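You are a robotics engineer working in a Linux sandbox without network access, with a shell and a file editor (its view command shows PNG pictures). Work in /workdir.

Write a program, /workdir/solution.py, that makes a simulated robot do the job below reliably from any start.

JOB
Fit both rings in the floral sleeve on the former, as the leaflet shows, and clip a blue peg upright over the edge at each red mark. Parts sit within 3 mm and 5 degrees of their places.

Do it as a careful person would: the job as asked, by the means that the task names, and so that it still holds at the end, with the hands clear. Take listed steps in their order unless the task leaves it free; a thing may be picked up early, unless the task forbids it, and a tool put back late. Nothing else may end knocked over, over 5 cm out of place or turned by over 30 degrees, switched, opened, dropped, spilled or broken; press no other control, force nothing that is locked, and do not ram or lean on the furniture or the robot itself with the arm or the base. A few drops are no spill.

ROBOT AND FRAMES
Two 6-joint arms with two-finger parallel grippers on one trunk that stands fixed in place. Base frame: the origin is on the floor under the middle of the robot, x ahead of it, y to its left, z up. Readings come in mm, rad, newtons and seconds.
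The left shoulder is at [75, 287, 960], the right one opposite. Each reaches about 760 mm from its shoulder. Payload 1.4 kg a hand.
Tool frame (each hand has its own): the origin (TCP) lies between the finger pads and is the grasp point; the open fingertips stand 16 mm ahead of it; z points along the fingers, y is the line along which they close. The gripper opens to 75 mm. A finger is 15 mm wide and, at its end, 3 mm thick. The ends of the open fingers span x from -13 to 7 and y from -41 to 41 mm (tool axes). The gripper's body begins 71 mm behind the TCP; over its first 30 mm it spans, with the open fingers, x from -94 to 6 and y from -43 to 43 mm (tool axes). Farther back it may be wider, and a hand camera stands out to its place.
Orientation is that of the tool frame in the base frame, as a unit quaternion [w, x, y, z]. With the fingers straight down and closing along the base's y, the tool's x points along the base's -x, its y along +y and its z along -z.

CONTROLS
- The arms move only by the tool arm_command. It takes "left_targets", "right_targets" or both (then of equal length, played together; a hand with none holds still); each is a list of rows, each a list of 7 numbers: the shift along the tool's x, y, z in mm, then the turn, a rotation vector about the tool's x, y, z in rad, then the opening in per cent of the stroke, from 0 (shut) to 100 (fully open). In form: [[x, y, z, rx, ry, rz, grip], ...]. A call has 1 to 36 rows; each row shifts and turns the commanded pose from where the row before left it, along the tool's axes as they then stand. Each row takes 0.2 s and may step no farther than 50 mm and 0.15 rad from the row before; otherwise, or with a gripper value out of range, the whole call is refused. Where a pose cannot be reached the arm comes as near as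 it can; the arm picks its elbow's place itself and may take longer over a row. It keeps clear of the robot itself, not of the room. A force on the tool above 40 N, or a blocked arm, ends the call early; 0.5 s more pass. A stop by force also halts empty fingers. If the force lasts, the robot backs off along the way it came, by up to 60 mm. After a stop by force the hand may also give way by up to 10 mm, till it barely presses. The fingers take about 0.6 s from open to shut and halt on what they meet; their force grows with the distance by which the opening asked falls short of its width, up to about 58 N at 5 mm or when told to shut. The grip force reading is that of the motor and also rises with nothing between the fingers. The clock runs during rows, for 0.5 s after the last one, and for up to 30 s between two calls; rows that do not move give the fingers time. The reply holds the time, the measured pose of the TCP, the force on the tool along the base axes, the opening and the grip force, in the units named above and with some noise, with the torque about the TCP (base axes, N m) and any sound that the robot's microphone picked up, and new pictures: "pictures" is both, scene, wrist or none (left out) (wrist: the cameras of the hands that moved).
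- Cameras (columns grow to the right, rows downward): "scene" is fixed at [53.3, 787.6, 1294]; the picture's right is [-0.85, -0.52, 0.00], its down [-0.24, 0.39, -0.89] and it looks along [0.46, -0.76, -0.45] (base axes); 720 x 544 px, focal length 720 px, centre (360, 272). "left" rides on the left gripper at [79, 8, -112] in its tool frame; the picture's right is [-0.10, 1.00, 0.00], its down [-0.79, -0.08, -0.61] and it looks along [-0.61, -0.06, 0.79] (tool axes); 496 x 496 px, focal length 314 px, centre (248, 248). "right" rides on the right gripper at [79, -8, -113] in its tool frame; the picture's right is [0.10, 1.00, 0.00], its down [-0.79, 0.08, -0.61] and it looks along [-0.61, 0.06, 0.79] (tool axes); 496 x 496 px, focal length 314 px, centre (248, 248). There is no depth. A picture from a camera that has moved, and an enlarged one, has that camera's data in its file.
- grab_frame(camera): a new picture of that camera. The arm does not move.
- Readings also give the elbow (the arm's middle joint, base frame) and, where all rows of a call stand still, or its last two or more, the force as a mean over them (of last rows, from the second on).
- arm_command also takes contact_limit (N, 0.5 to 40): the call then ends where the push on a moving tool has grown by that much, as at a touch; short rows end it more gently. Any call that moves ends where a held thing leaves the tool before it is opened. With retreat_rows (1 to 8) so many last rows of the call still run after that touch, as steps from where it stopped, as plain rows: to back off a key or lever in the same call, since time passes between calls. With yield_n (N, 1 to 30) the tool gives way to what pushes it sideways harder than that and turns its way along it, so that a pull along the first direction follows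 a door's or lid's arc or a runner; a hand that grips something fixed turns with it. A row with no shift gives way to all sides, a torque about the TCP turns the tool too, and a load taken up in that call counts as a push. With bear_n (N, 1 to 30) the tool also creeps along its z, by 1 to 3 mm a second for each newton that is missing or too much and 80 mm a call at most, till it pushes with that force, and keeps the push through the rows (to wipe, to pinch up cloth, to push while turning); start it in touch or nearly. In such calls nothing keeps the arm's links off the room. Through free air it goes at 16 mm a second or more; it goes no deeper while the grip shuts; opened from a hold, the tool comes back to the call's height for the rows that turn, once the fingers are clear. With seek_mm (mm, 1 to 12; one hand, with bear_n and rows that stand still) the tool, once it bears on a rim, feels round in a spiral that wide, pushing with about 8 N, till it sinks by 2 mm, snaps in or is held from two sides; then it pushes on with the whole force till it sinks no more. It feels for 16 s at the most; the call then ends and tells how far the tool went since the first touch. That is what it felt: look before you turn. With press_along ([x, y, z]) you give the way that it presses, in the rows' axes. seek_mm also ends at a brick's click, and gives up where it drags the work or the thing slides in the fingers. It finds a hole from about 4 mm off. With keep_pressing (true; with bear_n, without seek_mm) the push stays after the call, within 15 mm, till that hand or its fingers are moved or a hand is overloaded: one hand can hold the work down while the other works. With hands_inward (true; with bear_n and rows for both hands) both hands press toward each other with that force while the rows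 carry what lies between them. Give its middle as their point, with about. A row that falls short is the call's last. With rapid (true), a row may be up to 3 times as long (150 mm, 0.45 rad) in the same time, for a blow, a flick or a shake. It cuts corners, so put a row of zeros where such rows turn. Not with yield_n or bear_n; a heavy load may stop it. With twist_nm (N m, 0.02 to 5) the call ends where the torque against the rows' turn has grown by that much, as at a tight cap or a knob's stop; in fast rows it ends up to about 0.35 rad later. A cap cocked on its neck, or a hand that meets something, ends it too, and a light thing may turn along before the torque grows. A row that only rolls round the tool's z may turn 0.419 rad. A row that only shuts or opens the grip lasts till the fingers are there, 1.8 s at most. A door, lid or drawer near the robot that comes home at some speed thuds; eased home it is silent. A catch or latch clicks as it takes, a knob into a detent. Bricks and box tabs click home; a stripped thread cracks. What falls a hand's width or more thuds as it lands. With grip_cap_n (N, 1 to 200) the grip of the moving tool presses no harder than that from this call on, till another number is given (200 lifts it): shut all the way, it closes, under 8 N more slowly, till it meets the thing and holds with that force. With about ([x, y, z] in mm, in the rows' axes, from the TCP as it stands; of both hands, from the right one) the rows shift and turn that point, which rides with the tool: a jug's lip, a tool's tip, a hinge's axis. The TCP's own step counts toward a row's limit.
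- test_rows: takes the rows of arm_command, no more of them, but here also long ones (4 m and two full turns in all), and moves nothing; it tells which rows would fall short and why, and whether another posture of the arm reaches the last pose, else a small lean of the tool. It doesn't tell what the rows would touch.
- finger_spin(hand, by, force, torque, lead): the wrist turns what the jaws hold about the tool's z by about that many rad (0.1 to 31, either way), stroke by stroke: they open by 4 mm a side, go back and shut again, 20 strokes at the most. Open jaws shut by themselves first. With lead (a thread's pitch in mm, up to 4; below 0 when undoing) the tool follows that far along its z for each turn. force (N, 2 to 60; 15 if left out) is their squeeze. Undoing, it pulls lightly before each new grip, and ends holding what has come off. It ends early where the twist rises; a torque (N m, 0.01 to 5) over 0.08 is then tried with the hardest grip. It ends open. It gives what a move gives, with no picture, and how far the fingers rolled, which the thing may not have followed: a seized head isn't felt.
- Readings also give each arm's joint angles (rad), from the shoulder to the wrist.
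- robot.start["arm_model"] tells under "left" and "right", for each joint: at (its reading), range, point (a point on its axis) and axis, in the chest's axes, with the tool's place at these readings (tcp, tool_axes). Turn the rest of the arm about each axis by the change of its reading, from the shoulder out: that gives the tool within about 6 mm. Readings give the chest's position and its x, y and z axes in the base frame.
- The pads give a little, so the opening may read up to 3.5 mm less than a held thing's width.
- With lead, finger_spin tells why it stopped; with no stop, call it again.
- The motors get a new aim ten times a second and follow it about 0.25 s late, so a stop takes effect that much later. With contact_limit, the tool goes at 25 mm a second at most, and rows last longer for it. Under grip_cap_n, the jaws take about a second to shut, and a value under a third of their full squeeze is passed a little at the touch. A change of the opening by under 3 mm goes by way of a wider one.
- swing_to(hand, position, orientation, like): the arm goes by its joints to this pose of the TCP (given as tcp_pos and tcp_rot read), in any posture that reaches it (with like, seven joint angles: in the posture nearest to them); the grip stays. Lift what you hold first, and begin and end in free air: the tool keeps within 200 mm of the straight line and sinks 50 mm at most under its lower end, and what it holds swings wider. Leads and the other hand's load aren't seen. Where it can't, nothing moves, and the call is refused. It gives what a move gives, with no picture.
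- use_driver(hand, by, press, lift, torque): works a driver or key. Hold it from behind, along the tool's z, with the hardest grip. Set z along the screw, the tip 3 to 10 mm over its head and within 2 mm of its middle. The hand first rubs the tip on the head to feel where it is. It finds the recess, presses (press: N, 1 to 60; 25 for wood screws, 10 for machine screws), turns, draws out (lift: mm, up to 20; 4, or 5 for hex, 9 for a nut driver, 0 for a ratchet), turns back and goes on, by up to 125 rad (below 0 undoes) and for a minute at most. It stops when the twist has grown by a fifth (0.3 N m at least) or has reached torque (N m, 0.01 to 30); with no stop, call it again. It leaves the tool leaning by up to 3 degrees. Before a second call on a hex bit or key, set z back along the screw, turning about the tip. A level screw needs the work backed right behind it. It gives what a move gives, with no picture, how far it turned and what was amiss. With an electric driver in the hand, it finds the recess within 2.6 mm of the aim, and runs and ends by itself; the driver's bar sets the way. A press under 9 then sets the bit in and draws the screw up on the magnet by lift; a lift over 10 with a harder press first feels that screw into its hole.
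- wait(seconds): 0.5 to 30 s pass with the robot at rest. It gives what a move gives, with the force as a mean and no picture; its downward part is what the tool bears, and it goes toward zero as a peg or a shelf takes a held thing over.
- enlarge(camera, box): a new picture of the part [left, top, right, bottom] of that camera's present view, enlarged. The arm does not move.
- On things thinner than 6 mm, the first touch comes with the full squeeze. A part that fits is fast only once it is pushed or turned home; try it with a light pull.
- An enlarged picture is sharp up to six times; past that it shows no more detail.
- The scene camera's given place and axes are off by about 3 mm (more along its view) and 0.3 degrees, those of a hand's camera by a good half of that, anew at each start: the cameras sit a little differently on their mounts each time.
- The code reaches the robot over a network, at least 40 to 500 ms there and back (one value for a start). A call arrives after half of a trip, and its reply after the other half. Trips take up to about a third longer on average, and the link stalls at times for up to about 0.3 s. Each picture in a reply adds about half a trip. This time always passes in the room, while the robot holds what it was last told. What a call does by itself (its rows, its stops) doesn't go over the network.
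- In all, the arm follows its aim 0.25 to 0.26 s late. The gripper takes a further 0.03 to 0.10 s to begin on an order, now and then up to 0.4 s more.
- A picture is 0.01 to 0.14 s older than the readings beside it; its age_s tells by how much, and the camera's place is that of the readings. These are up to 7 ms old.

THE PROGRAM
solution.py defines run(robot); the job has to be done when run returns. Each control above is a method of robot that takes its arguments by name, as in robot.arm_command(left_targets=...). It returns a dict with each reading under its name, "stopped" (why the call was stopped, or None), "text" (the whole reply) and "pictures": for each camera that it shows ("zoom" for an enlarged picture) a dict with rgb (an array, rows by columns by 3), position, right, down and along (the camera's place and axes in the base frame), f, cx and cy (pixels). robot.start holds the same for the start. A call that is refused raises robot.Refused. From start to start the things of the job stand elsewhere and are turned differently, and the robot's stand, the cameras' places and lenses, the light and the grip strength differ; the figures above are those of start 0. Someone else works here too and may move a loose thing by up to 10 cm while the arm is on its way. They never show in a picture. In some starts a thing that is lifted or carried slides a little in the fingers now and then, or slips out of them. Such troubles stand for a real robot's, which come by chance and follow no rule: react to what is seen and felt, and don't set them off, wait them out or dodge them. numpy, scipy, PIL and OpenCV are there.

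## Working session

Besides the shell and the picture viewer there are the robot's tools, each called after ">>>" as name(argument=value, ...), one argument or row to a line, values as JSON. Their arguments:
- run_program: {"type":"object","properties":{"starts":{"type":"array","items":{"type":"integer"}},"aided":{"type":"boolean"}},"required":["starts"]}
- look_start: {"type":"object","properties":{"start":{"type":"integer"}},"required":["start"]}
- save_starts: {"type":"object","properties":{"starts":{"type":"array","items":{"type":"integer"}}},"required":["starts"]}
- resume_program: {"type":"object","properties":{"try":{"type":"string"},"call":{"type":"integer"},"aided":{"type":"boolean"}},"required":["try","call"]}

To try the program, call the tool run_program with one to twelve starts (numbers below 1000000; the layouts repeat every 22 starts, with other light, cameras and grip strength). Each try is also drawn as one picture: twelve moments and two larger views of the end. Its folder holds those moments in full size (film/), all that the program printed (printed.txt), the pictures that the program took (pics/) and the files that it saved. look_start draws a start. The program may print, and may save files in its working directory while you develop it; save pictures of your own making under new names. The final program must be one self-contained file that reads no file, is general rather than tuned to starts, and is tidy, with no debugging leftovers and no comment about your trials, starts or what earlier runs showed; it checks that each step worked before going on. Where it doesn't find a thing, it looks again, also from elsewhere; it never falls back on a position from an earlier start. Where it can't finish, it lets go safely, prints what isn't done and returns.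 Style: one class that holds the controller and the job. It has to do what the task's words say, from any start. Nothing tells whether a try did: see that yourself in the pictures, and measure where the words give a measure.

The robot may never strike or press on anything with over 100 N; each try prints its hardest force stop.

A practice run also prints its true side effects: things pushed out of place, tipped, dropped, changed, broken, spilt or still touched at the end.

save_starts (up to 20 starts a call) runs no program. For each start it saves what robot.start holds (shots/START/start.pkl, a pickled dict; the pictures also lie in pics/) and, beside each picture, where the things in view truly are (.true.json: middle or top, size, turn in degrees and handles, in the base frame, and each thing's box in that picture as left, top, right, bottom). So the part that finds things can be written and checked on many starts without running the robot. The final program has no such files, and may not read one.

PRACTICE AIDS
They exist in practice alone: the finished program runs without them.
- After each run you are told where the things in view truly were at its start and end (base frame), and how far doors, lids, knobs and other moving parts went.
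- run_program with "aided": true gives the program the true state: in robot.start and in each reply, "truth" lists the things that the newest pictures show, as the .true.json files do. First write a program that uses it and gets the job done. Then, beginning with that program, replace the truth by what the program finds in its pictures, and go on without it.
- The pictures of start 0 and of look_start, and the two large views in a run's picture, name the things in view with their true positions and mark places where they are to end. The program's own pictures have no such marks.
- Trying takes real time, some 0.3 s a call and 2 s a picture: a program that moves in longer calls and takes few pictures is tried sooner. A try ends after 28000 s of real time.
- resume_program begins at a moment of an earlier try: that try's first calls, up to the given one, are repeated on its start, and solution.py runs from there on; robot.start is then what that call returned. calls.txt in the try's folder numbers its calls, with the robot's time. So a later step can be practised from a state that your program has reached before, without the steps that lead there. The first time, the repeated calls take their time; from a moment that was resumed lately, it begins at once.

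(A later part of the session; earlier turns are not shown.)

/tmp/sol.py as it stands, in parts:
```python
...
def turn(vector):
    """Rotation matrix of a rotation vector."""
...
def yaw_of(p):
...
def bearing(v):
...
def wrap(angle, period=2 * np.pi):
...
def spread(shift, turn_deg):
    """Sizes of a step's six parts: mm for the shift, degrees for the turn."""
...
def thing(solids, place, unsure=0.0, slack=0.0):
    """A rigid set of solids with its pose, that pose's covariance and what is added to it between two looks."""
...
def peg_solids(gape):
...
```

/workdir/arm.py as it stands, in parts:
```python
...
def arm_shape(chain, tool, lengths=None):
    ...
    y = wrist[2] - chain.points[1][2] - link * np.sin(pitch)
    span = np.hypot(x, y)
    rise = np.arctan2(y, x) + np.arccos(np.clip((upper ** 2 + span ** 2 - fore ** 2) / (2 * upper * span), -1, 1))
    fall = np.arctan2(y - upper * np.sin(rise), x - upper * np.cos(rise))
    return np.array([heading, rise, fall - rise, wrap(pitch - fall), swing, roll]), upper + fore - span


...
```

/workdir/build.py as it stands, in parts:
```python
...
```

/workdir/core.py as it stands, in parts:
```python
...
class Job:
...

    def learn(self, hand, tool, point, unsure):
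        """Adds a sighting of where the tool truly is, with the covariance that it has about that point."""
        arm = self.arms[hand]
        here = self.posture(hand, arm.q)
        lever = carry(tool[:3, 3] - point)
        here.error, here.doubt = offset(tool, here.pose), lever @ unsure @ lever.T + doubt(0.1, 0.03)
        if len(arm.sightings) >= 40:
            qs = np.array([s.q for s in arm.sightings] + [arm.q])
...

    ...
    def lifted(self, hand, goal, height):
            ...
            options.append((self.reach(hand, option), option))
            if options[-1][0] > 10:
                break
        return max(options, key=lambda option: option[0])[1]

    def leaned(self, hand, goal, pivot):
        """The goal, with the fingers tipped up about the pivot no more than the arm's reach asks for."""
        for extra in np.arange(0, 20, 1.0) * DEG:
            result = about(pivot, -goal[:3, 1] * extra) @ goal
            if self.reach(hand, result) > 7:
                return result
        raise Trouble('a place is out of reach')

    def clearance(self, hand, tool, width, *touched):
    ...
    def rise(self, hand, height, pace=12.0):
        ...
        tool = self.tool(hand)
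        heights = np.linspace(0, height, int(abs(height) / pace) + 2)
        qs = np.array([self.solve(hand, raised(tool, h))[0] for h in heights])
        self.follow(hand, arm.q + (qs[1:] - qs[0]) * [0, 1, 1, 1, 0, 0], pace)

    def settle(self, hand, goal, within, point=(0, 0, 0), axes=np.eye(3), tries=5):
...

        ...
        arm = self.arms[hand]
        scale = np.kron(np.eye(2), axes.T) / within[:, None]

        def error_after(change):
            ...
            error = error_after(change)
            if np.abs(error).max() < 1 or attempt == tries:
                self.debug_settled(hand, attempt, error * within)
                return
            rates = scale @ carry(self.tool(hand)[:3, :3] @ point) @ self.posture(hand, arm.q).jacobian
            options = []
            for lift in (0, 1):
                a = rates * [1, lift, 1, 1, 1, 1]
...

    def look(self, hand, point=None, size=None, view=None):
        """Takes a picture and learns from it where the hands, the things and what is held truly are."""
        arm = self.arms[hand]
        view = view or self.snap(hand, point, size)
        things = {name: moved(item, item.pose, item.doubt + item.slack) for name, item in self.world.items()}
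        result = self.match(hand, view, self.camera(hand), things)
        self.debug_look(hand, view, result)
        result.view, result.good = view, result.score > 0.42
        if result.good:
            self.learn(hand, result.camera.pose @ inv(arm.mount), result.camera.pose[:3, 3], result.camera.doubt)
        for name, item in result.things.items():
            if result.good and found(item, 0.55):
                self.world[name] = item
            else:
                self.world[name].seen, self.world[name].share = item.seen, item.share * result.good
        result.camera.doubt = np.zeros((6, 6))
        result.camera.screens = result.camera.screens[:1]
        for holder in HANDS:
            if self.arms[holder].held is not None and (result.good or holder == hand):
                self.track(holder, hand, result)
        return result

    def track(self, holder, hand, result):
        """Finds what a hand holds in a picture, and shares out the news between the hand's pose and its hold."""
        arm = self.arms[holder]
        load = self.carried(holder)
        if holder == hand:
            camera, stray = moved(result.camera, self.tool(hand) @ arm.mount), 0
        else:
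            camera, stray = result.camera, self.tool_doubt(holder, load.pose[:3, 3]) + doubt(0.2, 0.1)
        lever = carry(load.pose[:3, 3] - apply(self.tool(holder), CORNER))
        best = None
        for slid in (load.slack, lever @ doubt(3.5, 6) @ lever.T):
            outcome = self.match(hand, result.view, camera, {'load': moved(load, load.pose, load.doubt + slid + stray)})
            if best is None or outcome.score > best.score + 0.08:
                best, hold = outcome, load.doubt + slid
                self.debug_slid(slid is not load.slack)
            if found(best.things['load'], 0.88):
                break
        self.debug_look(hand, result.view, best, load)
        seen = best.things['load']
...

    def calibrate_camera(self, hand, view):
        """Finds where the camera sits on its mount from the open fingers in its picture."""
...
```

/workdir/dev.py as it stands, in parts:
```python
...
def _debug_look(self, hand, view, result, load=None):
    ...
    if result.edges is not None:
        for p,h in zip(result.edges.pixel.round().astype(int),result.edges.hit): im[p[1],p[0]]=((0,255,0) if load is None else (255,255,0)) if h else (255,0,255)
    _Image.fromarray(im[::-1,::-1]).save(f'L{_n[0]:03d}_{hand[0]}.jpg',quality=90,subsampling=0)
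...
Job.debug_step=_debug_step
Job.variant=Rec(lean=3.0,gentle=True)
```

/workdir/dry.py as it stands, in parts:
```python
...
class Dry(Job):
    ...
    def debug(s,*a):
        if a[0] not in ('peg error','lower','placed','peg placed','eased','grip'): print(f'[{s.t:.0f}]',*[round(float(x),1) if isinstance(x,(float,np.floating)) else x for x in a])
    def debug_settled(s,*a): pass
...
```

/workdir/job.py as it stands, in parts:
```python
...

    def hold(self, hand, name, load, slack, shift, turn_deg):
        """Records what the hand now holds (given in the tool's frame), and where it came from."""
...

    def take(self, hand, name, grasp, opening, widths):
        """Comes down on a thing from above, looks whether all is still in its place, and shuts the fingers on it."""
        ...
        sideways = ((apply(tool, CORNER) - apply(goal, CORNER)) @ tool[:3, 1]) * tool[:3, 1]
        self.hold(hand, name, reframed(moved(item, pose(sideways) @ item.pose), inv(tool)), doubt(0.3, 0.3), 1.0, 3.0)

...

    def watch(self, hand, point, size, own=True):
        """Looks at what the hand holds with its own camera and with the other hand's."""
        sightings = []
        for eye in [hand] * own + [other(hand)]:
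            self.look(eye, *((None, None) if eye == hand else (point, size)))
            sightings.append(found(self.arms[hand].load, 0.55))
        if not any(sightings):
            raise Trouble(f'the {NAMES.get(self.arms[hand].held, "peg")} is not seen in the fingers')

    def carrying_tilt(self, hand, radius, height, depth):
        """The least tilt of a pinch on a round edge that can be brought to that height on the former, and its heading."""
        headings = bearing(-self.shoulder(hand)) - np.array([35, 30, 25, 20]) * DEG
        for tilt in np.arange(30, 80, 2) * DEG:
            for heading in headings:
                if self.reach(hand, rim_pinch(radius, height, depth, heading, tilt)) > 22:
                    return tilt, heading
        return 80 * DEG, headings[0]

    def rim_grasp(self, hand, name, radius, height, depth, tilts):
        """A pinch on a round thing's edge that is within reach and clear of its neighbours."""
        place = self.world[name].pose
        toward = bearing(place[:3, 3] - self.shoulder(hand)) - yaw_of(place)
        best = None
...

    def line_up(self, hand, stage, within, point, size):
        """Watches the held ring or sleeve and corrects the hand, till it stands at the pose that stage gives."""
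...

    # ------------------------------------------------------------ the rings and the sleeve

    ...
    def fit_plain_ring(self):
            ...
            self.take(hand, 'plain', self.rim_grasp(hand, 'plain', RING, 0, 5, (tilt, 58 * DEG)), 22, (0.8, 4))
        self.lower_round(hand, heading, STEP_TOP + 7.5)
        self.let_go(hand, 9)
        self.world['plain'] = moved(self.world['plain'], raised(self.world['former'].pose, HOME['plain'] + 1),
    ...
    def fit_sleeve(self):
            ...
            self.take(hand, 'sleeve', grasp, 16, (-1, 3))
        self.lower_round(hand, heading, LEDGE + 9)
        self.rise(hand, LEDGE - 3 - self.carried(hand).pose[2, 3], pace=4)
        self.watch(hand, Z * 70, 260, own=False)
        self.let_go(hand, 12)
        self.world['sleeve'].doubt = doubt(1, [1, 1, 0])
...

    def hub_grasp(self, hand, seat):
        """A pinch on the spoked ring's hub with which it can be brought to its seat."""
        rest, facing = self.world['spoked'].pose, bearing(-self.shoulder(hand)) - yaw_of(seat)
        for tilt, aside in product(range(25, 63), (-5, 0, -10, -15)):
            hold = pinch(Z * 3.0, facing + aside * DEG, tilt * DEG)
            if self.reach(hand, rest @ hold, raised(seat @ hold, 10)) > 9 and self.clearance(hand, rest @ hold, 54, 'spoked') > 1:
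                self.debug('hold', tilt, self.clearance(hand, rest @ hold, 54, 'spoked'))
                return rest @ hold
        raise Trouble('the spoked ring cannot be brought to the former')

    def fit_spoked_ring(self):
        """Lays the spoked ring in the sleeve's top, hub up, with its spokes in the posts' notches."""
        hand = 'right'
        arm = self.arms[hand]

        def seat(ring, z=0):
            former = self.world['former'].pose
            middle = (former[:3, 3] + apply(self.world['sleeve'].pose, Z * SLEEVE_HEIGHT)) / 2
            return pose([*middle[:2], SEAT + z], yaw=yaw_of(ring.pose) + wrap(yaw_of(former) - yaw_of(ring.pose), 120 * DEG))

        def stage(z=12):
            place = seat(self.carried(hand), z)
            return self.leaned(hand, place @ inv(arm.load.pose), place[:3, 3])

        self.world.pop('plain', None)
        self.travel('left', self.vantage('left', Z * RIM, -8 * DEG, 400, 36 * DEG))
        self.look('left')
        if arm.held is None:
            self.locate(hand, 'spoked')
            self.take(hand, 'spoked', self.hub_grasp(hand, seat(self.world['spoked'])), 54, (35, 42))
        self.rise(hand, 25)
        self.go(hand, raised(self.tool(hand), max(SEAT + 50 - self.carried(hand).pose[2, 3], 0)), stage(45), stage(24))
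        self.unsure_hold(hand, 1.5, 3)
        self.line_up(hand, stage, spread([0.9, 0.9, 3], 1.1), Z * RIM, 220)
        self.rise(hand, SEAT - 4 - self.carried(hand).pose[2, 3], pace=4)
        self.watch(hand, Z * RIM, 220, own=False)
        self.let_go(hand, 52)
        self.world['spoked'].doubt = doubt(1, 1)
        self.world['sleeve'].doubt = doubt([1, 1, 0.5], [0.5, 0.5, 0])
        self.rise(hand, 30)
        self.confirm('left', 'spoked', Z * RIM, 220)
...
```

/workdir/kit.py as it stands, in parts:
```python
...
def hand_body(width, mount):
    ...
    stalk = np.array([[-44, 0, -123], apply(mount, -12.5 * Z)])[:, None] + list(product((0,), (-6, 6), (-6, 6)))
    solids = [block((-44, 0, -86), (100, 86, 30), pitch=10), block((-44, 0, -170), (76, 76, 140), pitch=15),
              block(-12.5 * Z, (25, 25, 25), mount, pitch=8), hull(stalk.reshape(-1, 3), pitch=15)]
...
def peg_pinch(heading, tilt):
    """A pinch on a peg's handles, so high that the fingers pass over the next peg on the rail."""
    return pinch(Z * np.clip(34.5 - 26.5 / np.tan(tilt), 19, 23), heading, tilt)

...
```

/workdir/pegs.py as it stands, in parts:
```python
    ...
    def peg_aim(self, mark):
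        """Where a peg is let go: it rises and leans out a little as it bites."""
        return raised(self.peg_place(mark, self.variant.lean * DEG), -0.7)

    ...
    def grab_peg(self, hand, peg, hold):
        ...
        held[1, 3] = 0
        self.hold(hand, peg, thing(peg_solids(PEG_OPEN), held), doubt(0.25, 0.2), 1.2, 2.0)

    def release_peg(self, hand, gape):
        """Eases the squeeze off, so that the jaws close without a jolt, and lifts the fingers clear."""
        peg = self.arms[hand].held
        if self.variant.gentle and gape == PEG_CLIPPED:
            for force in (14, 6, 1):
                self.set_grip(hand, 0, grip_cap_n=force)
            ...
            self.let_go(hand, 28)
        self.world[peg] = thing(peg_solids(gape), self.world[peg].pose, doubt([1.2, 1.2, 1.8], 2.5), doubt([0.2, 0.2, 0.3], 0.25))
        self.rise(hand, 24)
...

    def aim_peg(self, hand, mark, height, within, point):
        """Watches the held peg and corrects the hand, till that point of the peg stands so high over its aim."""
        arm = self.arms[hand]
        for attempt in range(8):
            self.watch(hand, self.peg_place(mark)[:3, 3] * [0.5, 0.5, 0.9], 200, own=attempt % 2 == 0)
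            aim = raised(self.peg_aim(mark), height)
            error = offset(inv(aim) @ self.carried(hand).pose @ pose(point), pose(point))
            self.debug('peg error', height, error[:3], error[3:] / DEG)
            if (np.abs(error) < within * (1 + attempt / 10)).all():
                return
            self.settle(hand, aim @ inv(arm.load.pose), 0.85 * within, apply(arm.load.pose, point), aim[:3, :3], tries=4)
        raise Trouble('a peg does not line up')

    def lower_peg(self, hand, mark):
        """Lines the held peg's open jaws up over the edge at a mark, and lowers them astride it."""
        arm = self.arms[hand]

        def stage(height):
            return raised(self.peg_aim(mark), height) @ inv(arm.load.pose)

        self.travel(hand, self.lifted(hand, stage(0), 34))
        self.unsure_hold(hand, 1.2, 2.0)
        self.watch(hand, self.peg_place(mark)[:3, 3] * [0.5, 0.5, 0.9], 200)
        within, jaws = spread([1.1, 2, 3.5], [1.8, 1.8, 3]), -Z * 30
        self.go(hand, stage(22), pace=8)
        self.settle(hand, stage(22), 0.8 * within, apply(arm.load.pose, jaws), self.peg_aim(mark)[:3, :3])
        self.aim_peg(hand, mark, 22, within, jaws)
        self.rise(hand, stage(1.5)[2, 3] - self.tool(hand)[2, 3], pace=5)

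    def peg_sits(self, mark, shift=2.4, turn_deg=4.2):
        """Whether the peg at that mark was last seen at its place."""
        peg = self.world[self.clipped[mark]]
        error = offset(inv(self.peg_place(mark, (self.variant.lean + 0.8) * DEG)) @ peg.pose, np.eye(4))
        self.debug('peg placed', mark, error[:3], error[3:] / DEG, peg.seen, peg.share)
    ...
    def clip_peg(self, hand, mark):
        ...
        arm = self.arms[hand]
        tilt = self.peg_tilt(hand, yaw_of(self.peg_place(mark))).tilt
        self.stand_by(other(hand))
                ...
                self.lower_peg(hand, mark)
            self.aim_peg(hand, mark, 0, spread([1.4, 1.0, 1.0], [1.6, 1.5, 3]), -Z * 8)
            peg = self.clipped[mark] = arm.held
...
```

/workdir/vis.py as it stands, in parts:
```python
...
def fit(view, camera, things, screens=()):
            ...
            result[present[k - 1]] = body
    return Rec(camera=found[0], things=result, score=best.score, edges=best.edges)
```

```bash
cd /workdir && mkdir -p old5 && cp vis.py arm.py kit.py core.py job.py pegs.py dev.py dry.py old5/ && python3 - <<'EOF'
import re
def sub(path, a, b, n=1):
    s=open(path).read(); assert s.count(a)>=1, (path,a); assert n==0 or s.count(a)==n,(path,a,s.count(a)); open(path,'w').write(s.replace(a,b))

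# ---- kit
sub('kit.py','block((-44, 0, -86), (100, 86, 30), pitch=10)','block((-44, 0, -79), (100, 86, 44), pitch=10)')
sub('kit.py','''    return pinch(Z * np.clip(34.5 - 26.5 / np.tan(tilt), 19, 23), heading, tilt)''',
'''    ahead = np.interp(tilt / DEG, (40, 66), (0, 4.5))
    return pinch(Z * np.clip(34.5 - 26.5 / np.tan(tilt), 19, 23) + ahead * spoke(heading), heading, tilt)''')

# ---- arm
sub('arm.py','''    span = np.hypot(x, y)
    rise = np.arctan2(y, x) + np.arccos(np.clip((upper ** 2 + span ** 2 - fore ** 2) / (2 * upper * span), -1, 1))
''','''    spare = upper + fore - np.hypot(x, y)
    x, y = unit(np.array([x, y])) * (upper + fore - max(spare, 3))    # the elbow is never quite straightened
    span = np.hypot(x, y)
    rise = np.arctan2(y, x) + np.arccos(np.clip((upper ** 2 + span ** 2 - fore ** 2) / (2 * upper * span), -1, 1))
''')
sub('arm.py','swing, roll]), upper + fore - span','swing, roll]), spare')

# ---- vis
sub('vis.py','''    return Rec(camera=found[0], things=result, score=best.score, edges=best.edges)
''','''    return Rec(camera=found[0], things=result, score=best.score, edges=best.edges)


def evidence(before, after):
    """What a fit says of a pose apart from what was expected: a covariance, and a step beyond the fitted pose."""
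    precision = np.linalg.inv(after.doubt)
    unsure = np.linalg.inv(precision - 0.9 * np.linalg.inv(before.doubt))
    return unsure, (unsure @ precision - np.eye(6)) @ offset(after.pose, before.pose)
''')

# ---- core
sub('core.py','''    def learn(self, hand, tool, point, unsure):
        """Adds a sighting of where the tool truly is, with the covariance that it has about that point."""
        arm = self.arms[hand]
        here = self.posture(hand, arm.q)
        lever = carry(tool[:3, 3] - point)
        here.error, here.doubt = offset(tool, here.pose), lever @ unsure @ lever.T + doubt(0.1, 0.03)
''','''    def learn(self, hand, tool, point, unsure, beyond=np.zeros(6)):
        """Adds a sighting of where the tool truly is; its covariance and a further step are given about that point.

        Earlier sightings from nearby that it plainly contradicts are dropped.
        """
        arm = self.arms[hand]
        here = self.posture(hand, arm.q)
        lever = carry(tool[:3, 3] - point)
        here.error, here.doubt = offset(tool, here.pose) + lever @ beyond, lever @ unsure @ lever.T + doubt(0.1, 0.03)
        surprise = here.error - offset(self.tool(hand), here.pose)
        if surprise @ np.linalg.solve(self.tool_doubt(hand, tool[:3, 3]) + here.doubt, surprise) > 60:
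            self.debug('SURPRISE', hand, surprise[:3], surprise[3:] / DEG)
            arm.sightings = [s for s in arm.sightings if np.linalg.norm(s.q - arm.q) > 0.4]
''')
sub('core.py','''            if options[-1][0] > 10:
                break''','''            if options[-1][0] > 18:
                break''')
sub('core.py','''    def leaned(self, hand, goal, pivot):
        """The goal, with the fingers tipped up about the pivot no more than the arm's reach asks for."""
        for extra in np.arange(0, 20, 1.0) * DEG:
            result = about(pivot, -goal[:3, 1] * extra) @ goal
            if self.reach(hand, result) > 7:
                return result
        raise Trouble('a place is out of reach')
''','''    def leaned(self, hand, goal, pivot, spare=20.0):
        """The goal, with the fingers tipped up about the pivot till the arm has that reach to spare.

        An arm that is nearly stretched out sways for seconds after a move.
        """
        options = []
        for extra in np.arange(0, 20, 1.0) * DEG:
            option = about(pivot, -goal[:3, 1] * extra) @ goal
            options.append((self.reach(hand, option), option))
            if options[-1][0] > spare:
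                break
        return max(options, key=lambda option: option[0])[1]
''')
sub('core.py','''        heights = np.linspace(0, height, int(abs(height) / pace) + 2)
        qs = np.array([self.solve(hand, raised(tool, h))[0] for h in heights])
''','''        goal = raised(tool, height)
        if height > 0:
            goal = self.leaned(hand, goal, apply(goal, CORNER), min(self.reach(hand, tool) - 1, 12))
        steps = np.linspace(0, offset(goal, tool), int(abs(height) / pace) + 2)
        qs = np.array([self.solve(hand, nudge(tool, step))[0] for step in steps])
''')
sub('core.py','''        scale = np.kron(np.eye(2), axes.T) / within[:, None]
''','''        scale, sag = np.kron(np.eye(2), axes.T) / within[:, None], arm.sag
''')
sub('core.py','''            if np.abs(error).max() < 1 or attempt == tries:
                self.debug_settled(hand, attempt, error * within)
                return
''','''            if np.abs(error).max() < 1 or attempt == tries:
                self.debug_settled(hand, attempt, error * within)
                if np.abs(error).max() > 1.5:
                    arm.sag = sag
                return
''')
s=open('core.py').read()
a=s.index('    def look(self, hand'); b=s.index('    def calibrate_camera')
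s=s[:a]+'''    def look(self, hand, point=None, size=None, view=None):
        """Takes a picture and learns from it where the hands, the things and what is held truly are."""
        arm = self.arms[hand]
        view, expected, result = view or self.snap(hand, point, size), self.camera(hand), None
        for stray, slack in ((1, 1), (9, 50)):
            camera = moved(expected, expected.pose, expected.doubt * stray)
            things = {name: moved(item, item.pose, item.doubt + item.slack * slack) for name, item in self.world.items()}
            trial = self.match(hand, view, camera, things)
            self.debug_look(hand, view, trial)
            if result is None or trial.score > result.score + 0.08:
                result, prior = trial, camera
                self.debug_wide(stray > 1)
            if result.score > 0.6:
                break
        result.view, result.good = view, result.score > 0.42
        if result.good:
            self.learn(hand, result.camera.pose @ inv(arm.mount), result.camera.pose[:3, 3], *evidence(prior, result.camera))
        for name, item in result.things.items():
            if result.good and found(item, 0.55):
                self.world[name] = item
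            else:
                self.world[name].seen, self.world[name].share = item.seen, item.share * result.good
        result.camera.doubt = np.zeros((6, 6))
        result.camera.screens = result.camera.screens[:1]
        for holder in HANDS:
            if self.arms[holder].held is not None and (result.good or holder == hand):
                self.track(holder, hand, result)
        return result

    def track(self, holder, hand, result):
        """Finds what a hand holds in a picture, and shares out the news between the hand's pose and its hold."""
        arm = self.arms[holder]
        load = self.carried(holder)
        place, stray = self.tool(hand) @ arm.mount, 0
        if holder != hand:
            place, stray = result.camera.pose, self.tool_doubt(holder, load.pose[:3, 3]) + doubt(0.2, 0.1)
        # A thing's size in the picture tells little of how far off it is.
        sight = np.r_[load.pose[:3, 3] - place[:3, 3], 0, 0, 0] * 0.4 / load.radius
        camera, seen = moved(result.camera, place, np.outer(sight, sight)), None
        slid = reframed(moved(arm.load, arm.load.pose, arm.load.slide), self.tool(holder)).doubt
        for slack in (load.slack, load.slack + slid):
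            expected = moved(load, load.pose, load.doubt + slack + stray)
            trial = self.match(hand, result.view, camera, {'load': expected})
            if seen is None or trial.score > best.score + 0.08 and trial.things['load'].share > 0.75:
                self.debug_slid(seen is not None)
                best, seen, prior = trial, trial.things['load'], expected
            if seen.share > 0.7:
                break
        self.debug_look(hand, result.view, best, load)
        if found(seen, 0.55, 15):
            if holder != hand:
                hold, (unsure, beyond) = prior.doubt - stray, evidence(prior, seen)
                self.learn(holder, seen.pose @ inv(arm.load.pose), seen.pose[:3, 3], unsure + hold, beyond)
                gain = hold @ np.linalg.inv(prior.doubt)
                seen.doubt = hold - gain @ (prior.doubt - seen.doubt) @ gain.T
            arm.load = reframed(seen, inv(self.tool(holder)))
        arm.load.seen, arm.load.share = seen.seen, seen.share

'''+s[b:]
open('core.py','w').write(s)

# ---- dev
sub('dev.py','''for p,h in zip(result.edges.pixel.round().astype(int),result.edges.hit)''','''for p,h in zip(result.edges.pixel.round().astype(int).clip(0,np.array(im.shape[1::-1])-1),result.edges.hit)''')
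sub('dev.py','''Job.variant=Rec(lean=3.0,gentle=True)''','''Job.debug_wide=lambda self,yes: yes and self.debug('WIDE')''')
EOF
grep -n "placed\|lower\|hold\|TROUBLE" runs/024_start11/log.txt | head -40; grep -n "placed\|lower\|hold\|TROUBLE" runs/024_start16/log.txt | head -30
```

```text
12:[12 t18] placed plain [-104.68  344.97   -8.  ] 0.0 288 1.0
27:[25 t34] lower [ 0.96 -3.29 -5.46] [-0.16 -0.52 -0.42]
31:[29 t38] lower [-0.3  -0.81 -0.85] [-0.02  0.52 -0.91]
33:[32 t42] placed plain [-0.38  0.06  0.78] 0.08 208 0.98
37:[34 t47] placed sleeve [ -0.99 190.6  -22.  ] 0.0 321 0.99
52:[52 t66] lower [  0.56   0.04 -11.57] [ 0.18 -0.02 -0.39]
56:[56 t70] lower [ 0.56  0.4  -0.87] [ 0.04 -0.01 -0.24]
60:[61 t75] placed sleeve [ 0.52 -1.26  1.28] 0.36 266 0.97
65:[65 t82] TROUBLE the spoked ring cannot be brought to the former
68:[69 t86] TROUBLE the spoked ring cannot be brought to the former
71:[73 t90] TROUBLE the spoked ring cannot be brought to the former
74:[77 t95] TROUBLE the spoked ring cannot be brought to the former
19:[14 t29] placed plain [-104.75  345.26   -8.  ] 0.0 288 1.0
34:[28 t50] lower [ 0.5  -3.06 -5.77] [ 0.06 -1.05 -0.29]
38:[32 t56] lower [ 0.48 -1.35 -0.62] [-0.04 -0.63  0.  ]
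42:[36 t61] lower [ 0.24  0.15 -0.67] [-0.07 -0.42  0.31]
44:[39 t66] placed plain [ 0.16 -0.5   0.55] 0.1 202 0.99
48:[41 t71] placed sleeve [ 94.2 191.9 -22. ] 0.0 285 0.98
63:[58 t96] lower [ 3.27  0.95 -5.72] [-0.37 -0.73 -0.12]
67:[61 t100] lower [ 0.7  -0.65  0.53] [ 0.12 -0.03 -1.4 ]
71:[66 t107] placed sleeve [ 0.56 -0.99  1.09] 0.3 262 1.0
76:[70 t115] hold 59 4.9
86:[82 t135] lower [3.44 0.48 0.75] [ 0.88 -1.03  1.54]
90:[88 t144] lower [-0.14  4.1   5.65] [ 0.71 -0.87  0.19]
94:[93 t150] lower [-0.01 -0.35  3.06] [ 0.13 -0.25 -0.18]
98:[98 t156] placed spoked [-0.21  0.12  0.38] 0.18 315 0.87
110:[109 t176] placed spoked [ 0.05 -0.23  0.16] 0.12 299 0.87
111:[109 t176] placed sleeve [ 0.22 -0.11  0.31] 0.51 259 0.91
146:[143 t230] placed spoked [-0.41 -0.29  0.37] 0.29 162 0.93
147:[143 t230] placed sleeve [ 0.25 -0.92 -0.09] 0.65 69 0.91
148:[143 t230] peg placed 4 [ 1.43  0.35 -1.9 ] [ 0.51  2.93 -0.15] 54 0.91
166:[163 t256] placed spoked [-0.33 -0.22  0.36] 0.39 155 0.91
167:[163 t256] placed sleeve [-0.35 -0.42 -0.15] 0.56 66 0.89
168:[163 t256] peg placed 4 [ 1.19 -0.29 -1.23] [-0.15  2.34  0.76] 60 0.85
179:[173 t280] placed spoked [-0.17 -0.09  0.38] 0.16 360 0.9
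180:[173 t280] placed sleeve [-0.5  -0.9   0.03] 0.16 290 0.92
207:[196 t318] placed spoked [-0.24  0.09  0.4 ] 0.25 204 0.91
208:[196 t318] placed sleeve [-1.05 -2.16  0.11] 0.25 71 0.93
209:[196 t318] peg placed 5 [ 1.53 -0.79 -1.38] [ 0.15  3.08 -2.92] 81 0.72
227:[217 t346] placed spoked [-0.32  0.03  0.38] 0.3 210 0.9
228:[217 t346] placed sleeve [ 0.09 -1.05 -0.49] 0.35 82 0.88
229:[217 t346] peg placed 5 [ 1.27  0.68 -5.59] [ 0.17  3.46 -2.03] 82 0.87
```

```bash
cd /workdir && python3 - <<'EOF'
def sub(path, a, b, n=1):
    s=open(path).read(); assert s.count(a)>=1, (path,a); assert n==0 or s.count(a)==n,(path,a,s.count(a)); open(path,'w').write(s.replace(a,b))
def block(path,a,b,new):
    s=open(path).read(); i=s.index(a); k=s.index(b,i) if b else len(s); open(path,'w').write(s[:i]+new+s[k:])

block('job.py','    def hold(self','    def take(self','''    def hold(self, hand, name, load, slack, slide):
        """Records what the hand now holds (given in the tool's frame), how far it may slide, and where it came from."""
        arm = self.arms[hand]
        del self.world[name]
        lever = carry(load.pose[:3, 3] - CORNER)
        arm.held, arm.load, load.slack, load.slide = name, load, slack, lever @ slide @ lever.T
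        arm.origin, arm.held_width = self.tool(hand), self.width(hand)
        self.unsure_hold(hand, 1.2, 2.5)

    def unsure_hold(self, hand, shift, turn_deg):
        """Allows for the held thing having slid or turned between the finger tips."""
        load = self.arms[hand].load
        lever = carry(load.pose[:3, 3] - CORNER)
        load.doubt = lever @ doubt(shift, turn_deg) @ lever.T

''')
sub('job.py',"inv(tool)), doubt(0.3, 0.3), 1.0, 3.0)","inv(tool)), doubt(0.3, 0.3), doubt(3.5, 6))")
block('job.py','    def watch(self','    def rim_grasp','''    def watch(self, hand, point, size, own=True):
        """Looks at what the hand holds with the other hand's camera, and with its own where asked or needed."""
        seen = False
        for eye in (hand, other(hand)) if own else (other(hand), hand):
            if eye != hand or not seen:
                self.look(eye, *((None, None) if eye == hand else (point, size)))
                seen |= found(self.arms[hand].load, 0.55, 15)
        if not seen:
            raise Trouble(f'the {NAMES.get(self.arms[hand].held, "peg")} is not seen in the fingers')

    def carrying_tilt(self, hand, radius, height, depth):
        """The least tilt of a pinch on a round edge that can be brought to that height on the former, and its heading."""
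        headings = bearing(-self.shoulder(hand)) - np.array([35, 30, 25, 20]) * DEG
        body, former = hand_body(9, self.arms[hand].mount), self.world['former']
        body, posts = thing(body, np.eye(4)), thing(former.solids[2:], former.pose)
        for tilt, heading in product(np.arange(30, 80, 2) * DEG, headings):
            tool = rim_pinch(radius, height, depth, heading, tilt)
            if self.reach(hand, tool) > 22 and gap(moved(body, tool), posts) > 7:
                return tilt, heading
        return 80 * DEG, headings[0]

''')
block('job.py','    def line_up(self','    # ------------------------------------------------------------ the rings and','''    def line_up(self, hand, goal, within, point, size):
        """Watches the held ring or sleeve and corrects the hand, till it stands at the pose that goal gives."""
        arm = self.arms[hand]
        for attempt in range(7):
            self.settle(hand, goal(), 0.75 * within, arm.load.pose[:3, 3])
            self.watch(hand, point, size, own=attempt % 3 == 0)
            error = offset(goal() @ arm.load.pose, self.carried(hand).pose)
            self.debug('lower', error[:3], error[3:] / DEG)
            if (np.abs(error) < within * (1 + attempt / 8)).all():
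                return
        raise Trouble(f'the {NAMES[arm.held]} does not line up')

    def lower_round(self, hand, heading, height):
        """Carries the held ring or sleeve over the former's posts and down round them, nearly to that height.

        Returns the function that gives the tool's pose for a height of the part.
        """
        arm = self.arms[hand]

        def stage(z):
            load, middle = self.carried(hand).pose, self.world['former'].pose[:3, 3] + Z * z
            tool = pose(middle, turn(np.cross(load[:3, 2], Z)) @ load[:3, :3]) @ inv(arm.load.pose)
            tool = about(middle, Z * wrap(heading + np.pi / 2 - bearing(tool[:3, 1]))) @ tool
            return self.leaned(hand, tool, middle, np.interp(z - height, (0, 40), (8, 20)))

        above = POST_TOP + 35
        start = self.carried(hand).pose[:3, 3]
        self.rise(hand, 25)
        self.go(hand, self.leaned(hand, raised(self.tool(hand), above - start[2] - 25), start + Z * above), stage(above))
        self.unsure_hold(hand, 1.5, 5)
        self.watch(hand, Z * 150, 420)
        self.go(hand, stage(above - 15), stage(100), stage(height + 12), pace=25)
        self.watch(hand, Z * 60, 260)
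        return stage

    def set_down(self, hand, stage, height, within, point, size):
        """Lines the held part up at that height and lowers it home; where it lands on an edge, it is slid off it."""
        arm = self.arms[hand]
        home = HOME[arm.held]
        drawn_in = pose(1.0 * unit(self.shoulder(hand) * [1, 1, 0]))    # the hand strays outward as it sinks
        self.line_up(hand, lambda: drawn_in @ stage(height), within, point, size)
        self.rise(hand, home - 3.5 - self.carried(hand).pose[2, 3], pace=4)
        for _ in range(4):
            self.watch(hand, point, size, own=False)
            error = offset(stage(home) @ arm.load.pose, self.carried(hand).pose)
            self.debug('seated', error[:3], error[3:] / DEG)
            if np.hypot(*error[:2]) < 2.2 and error[2] > -2.2:
                return
            self.settle(hand, stage(home - 1), spread([1, 1, 2.5], [1.5, 1.5, 4]), arm.load.pose[:3, 3], tries=2)

''')
sub('job.py','''        self.lower_round(hand, heading, STEP_TOP + 7.5)
''','''        stage = self.lower_round(hand, heading, STEP_TOP + 7.5)
        self.line_up(hand, lambda: stage(STEP_TOP + 7.5), spread([1, 1, 2], [0.9, 0.9, 5]), Z * 60, 260)
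''')
sub('job.py','''        self.lower_round(hand, heading, LEDGE + 9)
        self.rise(hand, LEDGE - 3 - self.carried(hand).pose[2, 3], pace=4)
        self.watch(hand, Z * 70, 260, own=False)
''','''        stage = self.lower_round(hand, heading, LEDGE + 9)
        self.set_down(hand, stage, LEDGE + 9, spread([1, 1, 2], [0.9, 0.9, 5]), Z * 70, 260)
''')
block('job.py','    def hub_grasp','        self.let_go(hand, 52)','''    def hub_grasp(self, hand, seat):
        """A pinch on the spoked ring's hub with which it is best brought to its seat."""
        rest, facing = self.world['spoked'].pose, bearing(-self.shoulder(hand)) - yaw_of(seat)
        best, most = None, -np.inf
        for tilt, aside in product(range(26, 61, 2), (-5, 0, 5, -10)):
            hold = pinch(Z * 3.0, facing + aside * DEG, tilt * DEG)
            spare = min(self.reach(hand, raised(seat @ hold, 10)), 24)
            if spare > most + 1 and self.reach(hand, rest @ hold) > 9 and self.clearance(hand, rest @ hold, 54, 'spoked') > 2:
                best, most = rest @ hold, spare
        if best is None:
            raise Trouble('the spoked ring cannot be reached')
        self.debug('hold', np.arccos(-best[2, 2]) / DEG, most)
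        return best

    def fit_spoked_ring(self):
        """Lays the spoked ring in the sleeve's top, hub up, with its spokes in the posts' notches."""
        hand = 'right'
        arm = self.arms[hand]

        def seat(ring, z=SEAT):
            former = self.world['former'].pose
            middle = (former[:3, 3] + apply(self.world['sleeve'].pose, Z * SLEEVE_HEIGHT)) / 2
            return pose([*middle[:2], z], yaw=yaw_of(ring.pose) + wrap(yaw_of(former) - yaw_of(ring.pose), 120 * DEG))

        def stage(z):
            place = seat(self.carried(hand), z)
            return self.leaned(hand, place @ inv(arm.load.pose), place[:3, 3], np.interp(z - SEAT, (12, 45), (8, 20)))

        self.world.pop('plain', None)
        self.travel('left', self.vantage('left', Z * RIM, -8 * DEG, 400, 36 * DEG))
        self.look('left')
        if arm.held is None:
            self.locate(hand, 'spoked')
            self.take(hand, 'spoked', self.hub_grasp(hand, seat(self.world['spoked'])), 54, (35, 42))
        self.rise(hand, 25)
        start = self.carried(hand).pose[:3, 3]
        lift = max(SEAT + 50 - start[2], 0)
        self.go(hand, self.leaned(hand, raised(self.tool(hand), lift), start + Z * lift), stage(SEAT + 45))
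        self.unsure_hold(hand, 1.5, 3)
        self.watch(hand, Z * (RIM + 20), 260)
        self.go(hand, stage(SEAT + 20), pace=12)
        self.set_down(hand, stage, SEAT + 12, spread([0.9, 0.9, 3], 1.1), Z * RIM, 220)
''')

# ---- pegs
sub('pegs.py',"self.peg_place(mark, self.variant.lean * DEG), -0.7)","self.peg_place(mark, 4 * DEG), -0.7)")
sub('pegs.py',"self.peg_place(mark, (self.variant.lean + 0.8) * DEG))","self.peg_place(mark))")
sub('pegs.py',"doubt(0.25, 0.2), 1.2, 2.0)","doubt(0.25, 0.2), doubt([3.5, 0.3, 3.5], [1, 6, 1]))")
block('pegs.py','    def release_peg','        self.world[peg] = thing(peg_solids(gape)','''    def release_peg(self, hand, gape):
        """Lets the held peg's jaws close, and lifts the fingers clear."""
        peg = self.arms[hand].held
        self.let_go(hand, 28)
''')
block('pegs.py','    def aim_peg','    def peg_sits','''    def aim_peg(self, hand, mark, height, within, point):
        """Corrects the hand and watches the held peg, till that point of the peg stands so high over its aim."""
        arm = self.arms[hand]
        for attempt in range(7):
            aim = raised(self.peg_aim(mark), height)
            self.settle(hand, aim @ inv(arm.load.pose), 0.8 * within, apply(arm.load.pose, point), aim[:3, :3], tries=4)
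            self.watch(hand, self.peg_place(mark)[:3, 3] * [0.5, 0.5, 0.9], 200, own=attempt % 2 == (height == 0))
            error = offset(inv(raised(self.peg_aim(mark), height)) @ self.carried(hand).pose @ pose(point), pose(point))
            self.debug('peg error', height, error[:3], error[3:] / DEG)
            if (np.abs(error) < within * (1 + attempt / 8)).all():
                return
        raise Trouble('a peg does not line up')

    def lower_peg(self, hand, mark):
        """Lines the held peg's open jaws up over the edge at a mark, and lowers them astride it."""
        arm = self.arms[hand]

        def stage(height):
            return raised(self.peg_aim(mark), height) @ inv(arm.load.pose)

        self.travel(hand, self.lifted(hand, stage(0), 34))
        self.unsure_hold(hand, 1.2, 2.0)
        self.watch(hand, self.peg_place(mark)[:3, 3] * [0.5, 0.5, 0.9], 200)
        self.go(hand, stage(22), pace=8)
        self.aim_peg(hand, mark, 22, spread([1.2, 2, 3.5], [1.8, 1.8, 3]), -Z * 30)
        self.rise(hand, stage(3)[2, 3] - self.tool(hand)[2, 3], pace=5)

''')
sub('pegs.py',"spread([1.4, 1.0, 1.0], [1.6, 1.5, 3]), -Z * 8)","spread([1.6, 1.3, 1.2], [1.8, 1.8, 3]), -Z * 8)")
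sub('dry.py',"'peg placed','eased','grip')","'peg placed','seated','grip')")
EOF
(time python3 dry.py 0137 > /tmp/d1.txt 2>&1 &  python3 dry.py 2456 > /tmp/d2.txt 2>&1; wait); grep -v "^\[.*\] \(NEAR\|#####\|fetch\|turn \)" /tmp/d1.txt /tmp/d2.txt | cut -d: -f2- | cut -c1-150
```

```text
========= (634, 40)
[14] plan plain [46. 58.] 6 46.0
[50] plan sleeve [38. 72.] 6 38.0
[90] hold 54.0 24
[119] plan 200.0 120.0 left
[404] slide 4 -260.0 -310.0 -85.0 30.0
[467] ARMS left 38 fetch_peg grab_peg travel
[475] ARMS left 41 clip_peg fetch_peg rise
[476] ARMS left 40 clip_peg lower_peg travel
[500] slide 3 -229.0 -310.0 -85.0 20.0
Done.
time 551.4000000000007 looks 115 calls 208 cpu 39.832131703
========= (684, 40)
[15] plan plain [46. 58.] 6 46.0
[51] plan sleeve [50. 72.] 6 50.0
[92] hold 58.0 2.5
[122] plan 200.0 120.0 left
[272] slide 6 -322.0 -370.0 -85.0 30.0
[370] slide 5 -291.0 -370.0 -85.0 20.0
[429] slide 4 -260.0 -370.0 -85.0 10.0
[529] slide 3 -229.0 -370.0 85.0 40.0
Done.
time 581.600000000001 looks 117 calls 222 cpu 43.444715631
========= (634, -60)
[14] plan plain [46. 58.] 6 46.0
[50] plan sleeve [52. 72.] 6 52.0
[92] hold 44.0 24
[121] plan 170.0 120.0 right
[207] ARMS right 43 clip_peg lower_peg travel
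[221] ARMS right 45 clip_peg lower_peg rise
[226] ARMS right 44 clip_peg release_peg rise
[230] ARMS right 43 fetch_peg grab_peg travel
[343] ARMS right 43 clip_peg lower_peg travel
[356] ARMS right 45 clip_peg lower_peg rise
[361] ARMS right 44 clip_peg release_peg rise
[365] ARMS right 42 fetch_peg grab_peg travel
[465] slide 1 -167.0 -220.0 -85.0 30.0
[487] ARMS right 39 clip_peg lower_peg travel
[505] ARMS right 44 clip_peg release_peg rise
[509] ARMS right 38 fetch_peg grab_peg travel
Done.
time 546.4000000000008 looks 114 calls 202 cpu 38.204836723
========= (684, -110)
[14] plan plain [74. 58.] 6 58.0
[50] plan sleeve [76. 72.] 6 72.0
[92] hold 50.0 24
[122] plan 160.0 125.0 right
Done.
time 537.4000000000004 looks 113 calls 196 cpu 38.45669730200001
========= (634, -10)
[14] plan plain [44. 58.] 6 44.0
[50] plan sleeve [44. 72.] 6 44.0
[92] hold 48.0 24
[121] plan 190.0 120.0 left
Done.
time 532.5000000000005 looks 113 calls 197 cpu 38.031205424999996
========= (684, -60)
[14] plan plain [60. 58.] 6 58.0
[50] plan sleeve [64. 72.] 6 64.0
[92] hold 54.0 24
[122] plan 170.0 125.0 right
[414] slide 2 -198.0 -265.0 -85.0 20.0
[480] slide 1 -167.0 -265.0 -85.0 10.0
[525] slide 0 -136.0 -235.0 85.0 40.0
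Done.
time 577.600000000001 looks 116 calls 216 cpu 42.815202451999994
========= (534, -110)
[14] plan plain [42. 58.] 6 42.0
[49] plan sleeve [38. 72.] 6 38.0
[90] hold 26.0 24
[119] plan 160.0 120.0 right
[148] ARMS right 44 clip_peg lower_peg travel
[286] ARMS right 44 clip_peg lower_peg travel
[421] ARMS right 45 clip_peg lower_peg travel
Done.
time 535.2000000000007 looks 113 calls 196 cpu 35.84900824900001
========= (584, -110)
[14] plan plain [42. 58.] 6 42.0
[50] plan sleeve [48. 72.] 6 48.0
[90] hold 30.0 24
[119] plan 160.0 120.0 right
[148] ARMS right 41 clip_peg lower_peg travel
[170] ARMS right 43 turn_former stand_by travel
[205] ARMS right 43 clip_peg lower_peg travel
[227] ARMS right 44 fetch_peg grab_peg travel
[286] ARMS right 42 clip_peg lower_peg travel
[308] ARMS right 43 turn_former stand_by travel
[343] ARMS right 45 clip_peg lower_peg travel
[364] ARMS right 44 fetch_peg grab_peg travel
[421] ARMS right 42 clip_peg lower_peg travel
[443] ARMS right 43 turn_former stand_by travel
[478] ARMS right 45 clip_peg lower_peg travel
[500] ARMS right 44 fetch_peg grab_peg travel
Done.
time 536.0000000000008 looks 113 calls 196 cpu 35.889417924
real	2m44.530s
user	2m41.123s
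sys	0m0.415s
```

```bash
cd /workdir && grep -n "truth" *.py old*/*.py | head -8; grep -n "lower\|plan\|placed\|TROUBLE" runs/024_start14/log.txt | head -20
```

```text
dev.py:56:    def __init__(s,robot,count=0): s._r=robot; s.count=count; s.start=robot.start; s.Refused=robot.Refused; s.truth={}
dev.py:64:    d=dict(vars(j)); r=d.pop('robot'); d['readings']={k:v for k,v in d['readings'].items() if k not in('pictures','truth')}
e8.py:6:        r=j.readings.get('truth') or []
e9.py:5:    def truth():
e9.py:6:        r=j.robot.grab_frame(camera='scene'); t=r.get('truth') or []
e9.py:9:    truth()
e9.py:11:        for k in range(8): j.note(j.robot.wait(seconds=30)); truth()
e9.py:29:        truth()
12:[12 t19] placed plain [-104.68  344.66   -8.  ] 0.0 288 1.0
13:[12 t19] plan plain [76. 58.] 6 58.0
27:[28 t38] lower [ -2.    -3.11 -11.88] [ 0.44 -0.29 -0.23]
31:[30 t42] lower [0.48 0.08 0.95] [-0.21 -0.14  0.08]
33:[33 t46] placed plain [-0.06 -0.22  0.63] 0.07 211 0.99
37:[35 t51] placed sleeve [  0.01 189.94 -22.  ] 0.0 316 0.97
38:[35 t51] plan sleeve [76. 72.] 6 72.0
52:[51 t68] lower [ -3.32  -0.94 -11.71] [ 0.19 -0.14 -0.54]
56:[56 t74] lower [0.83 0.03 1.78] [ 0.27 -0.69  0.24]
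60:[61 t78] placed sleeve [0.6  0.22 0.66] 0.35 255 0.99
75:[77 t101] lower [ 4.28 -1.26 -4.52] [ 0.07 -0.98 -0.56]
79:[83 t108] lower [-0.73  0.03 -3.53] [ 0.07 -0.13  0.1 ]
83:[87 t111] lower [-1.13  0.28 -2.82] [ 0.03 -0.12  0.03]
89:[94 t116] lower [1.7  1.51 3.23] [ 0.4  -0.8   0.07]
93:[96 t119] lower [-1.16  0.7  -0.64] [ 0.24 -0.2   0.17]
97:[101 t124] placed spoked [ 0.05 -0.    0.38] 0.11 334 0.89
98:[101 t124] plan 160.0 125.0 right
116:[114 t144] placed spoked [ 0.04 -0.2   0.2 ] 0.2 233 0.79
117:[114 t144] placed sleeve [-0.14  0.04  0.43] 0.22 259 0.95
152:[143 t187] placed spoked [-0.49 -0.21  0.41] 0.31 169 0.92
```

```bash
cd /workdir && sed -n 1,14p e9.py; cat >> dev.py <<'EOF'
def _truth(j,t):
    t=t.get('things',[]) if isinstance(t,dict) else t
    d={x['name']:x for x in t}
    if 'spoked ring' not in d or d['spoked ring']['centre'][2]<880: return
    c=np.array(d['spoked ring']['centre']); yaw=d['spoked ring']['yaw']
    f=yaw_of(j.world['spoked'].pose) if 'spoked' in j.world else 0
    pegs=sorted((int(round((wrap(bearing(np.array(x['centre'])-c)-f)/DEG-20)/40))%9,x['centre'][2]-905.5) for x in t if x['name']=='blue peg' and x['centre'][2]>880)
    j.debug('TRUE sleeve',d.get('floral sleeve',{}).get('centre'),'ring',c,' '.join(f'{k}:{z:+.1f}' for k,z in pegs))
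_note=Job.note
def _note2(self,reply):
    if reply.get('truth') and reply.get('pictures') and self.world: _truth(self,reply['truth'])
    return _note(self,reply)
Job.note=_note2
EOF
cat > m7.py <<'EOF'
def run(robot):
    j=begin(robot)
    def report(tag):
        for k in j.clipped.values(): j.world[k].doubt=j.world[k].doubt+doubt([.2,.2,1],.3)
        j.world['sleeve'].doubt=j.world['sleeve'].doubt+doubt([.2,.2,1],.3)
        j.look('left',Z*105,270)
        j.debug('CREEP',tag,'sleeve',j.world['sleeve'].pose[2,3]-LEDGE,' '.join(f'{m}:{j.world[k].pose[2,3]-RIM-PEG_RISE:+.2f}' for m,k in j.clipped.items()))
    def experiment():
        j.stand_by('right'); j.stand_by('left')
        report('start')
        for k in range(3):
            j.note(j.robot.wait(seconds=30)); report('wait')
        home=j.tool('right')
        for k in range(2):
            t=j.readings['time_s']
            while j.readings['time_s']<t+28: j.go('right',raised(home,-30),home,raised(home,-30),home,pace=8)
            report('air')
    steps=j.steps
    def more():
        n=0
        for s in steps():
            yield s
            n+=s[0].__name__=='clip_peg'
        yield experiment,
    j.steps=more
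    global save
    _save=save
    def save(j,tag):
        s=j.__dict__.pop('steps'); _save(j,tag); j.steps=s
    j.run()
EOF
python3 build.py m7.py && python3 -c "import ast;ast.parse(open('solution.py').read())"
```

```text
def run(robot):
    j=begin(robot); h='right'; arm=j.arms[h]
    out=open('e.txt','w',buffering=1)
    f=lambda v:' '.join(f'{x*1e3:5.1f}' for x in v)
    def truth():
        r=j.robot.grab_frame(camera='scene'); t=r.get('truth') or []
        t=t['things'] if isinstance(t,dict) else t
        print('TRUTH',r['time_s'] if 'time_s' in r else '',[x['centre'][2] for x in t if x['name']=='blue peg'],[x['now'] for x in t if 'lever' in x['name']],file=out)
    truth()
    if abs(robot.start['right_tcp_pos'][0]-252.4)<1.5:
        for k in range(8): j.note(j.robot.wait(seconds=30)); truth()
        return
    j.swing('left',inverse(j.arms['left'].chain,pose([330,330,1030],tool_axes(0,15*DEG)))[0])
    j.swing(h,inverse(arm.chain,pose([330,-300,1030],tool_axes(0,15*DEG)))[0])
```

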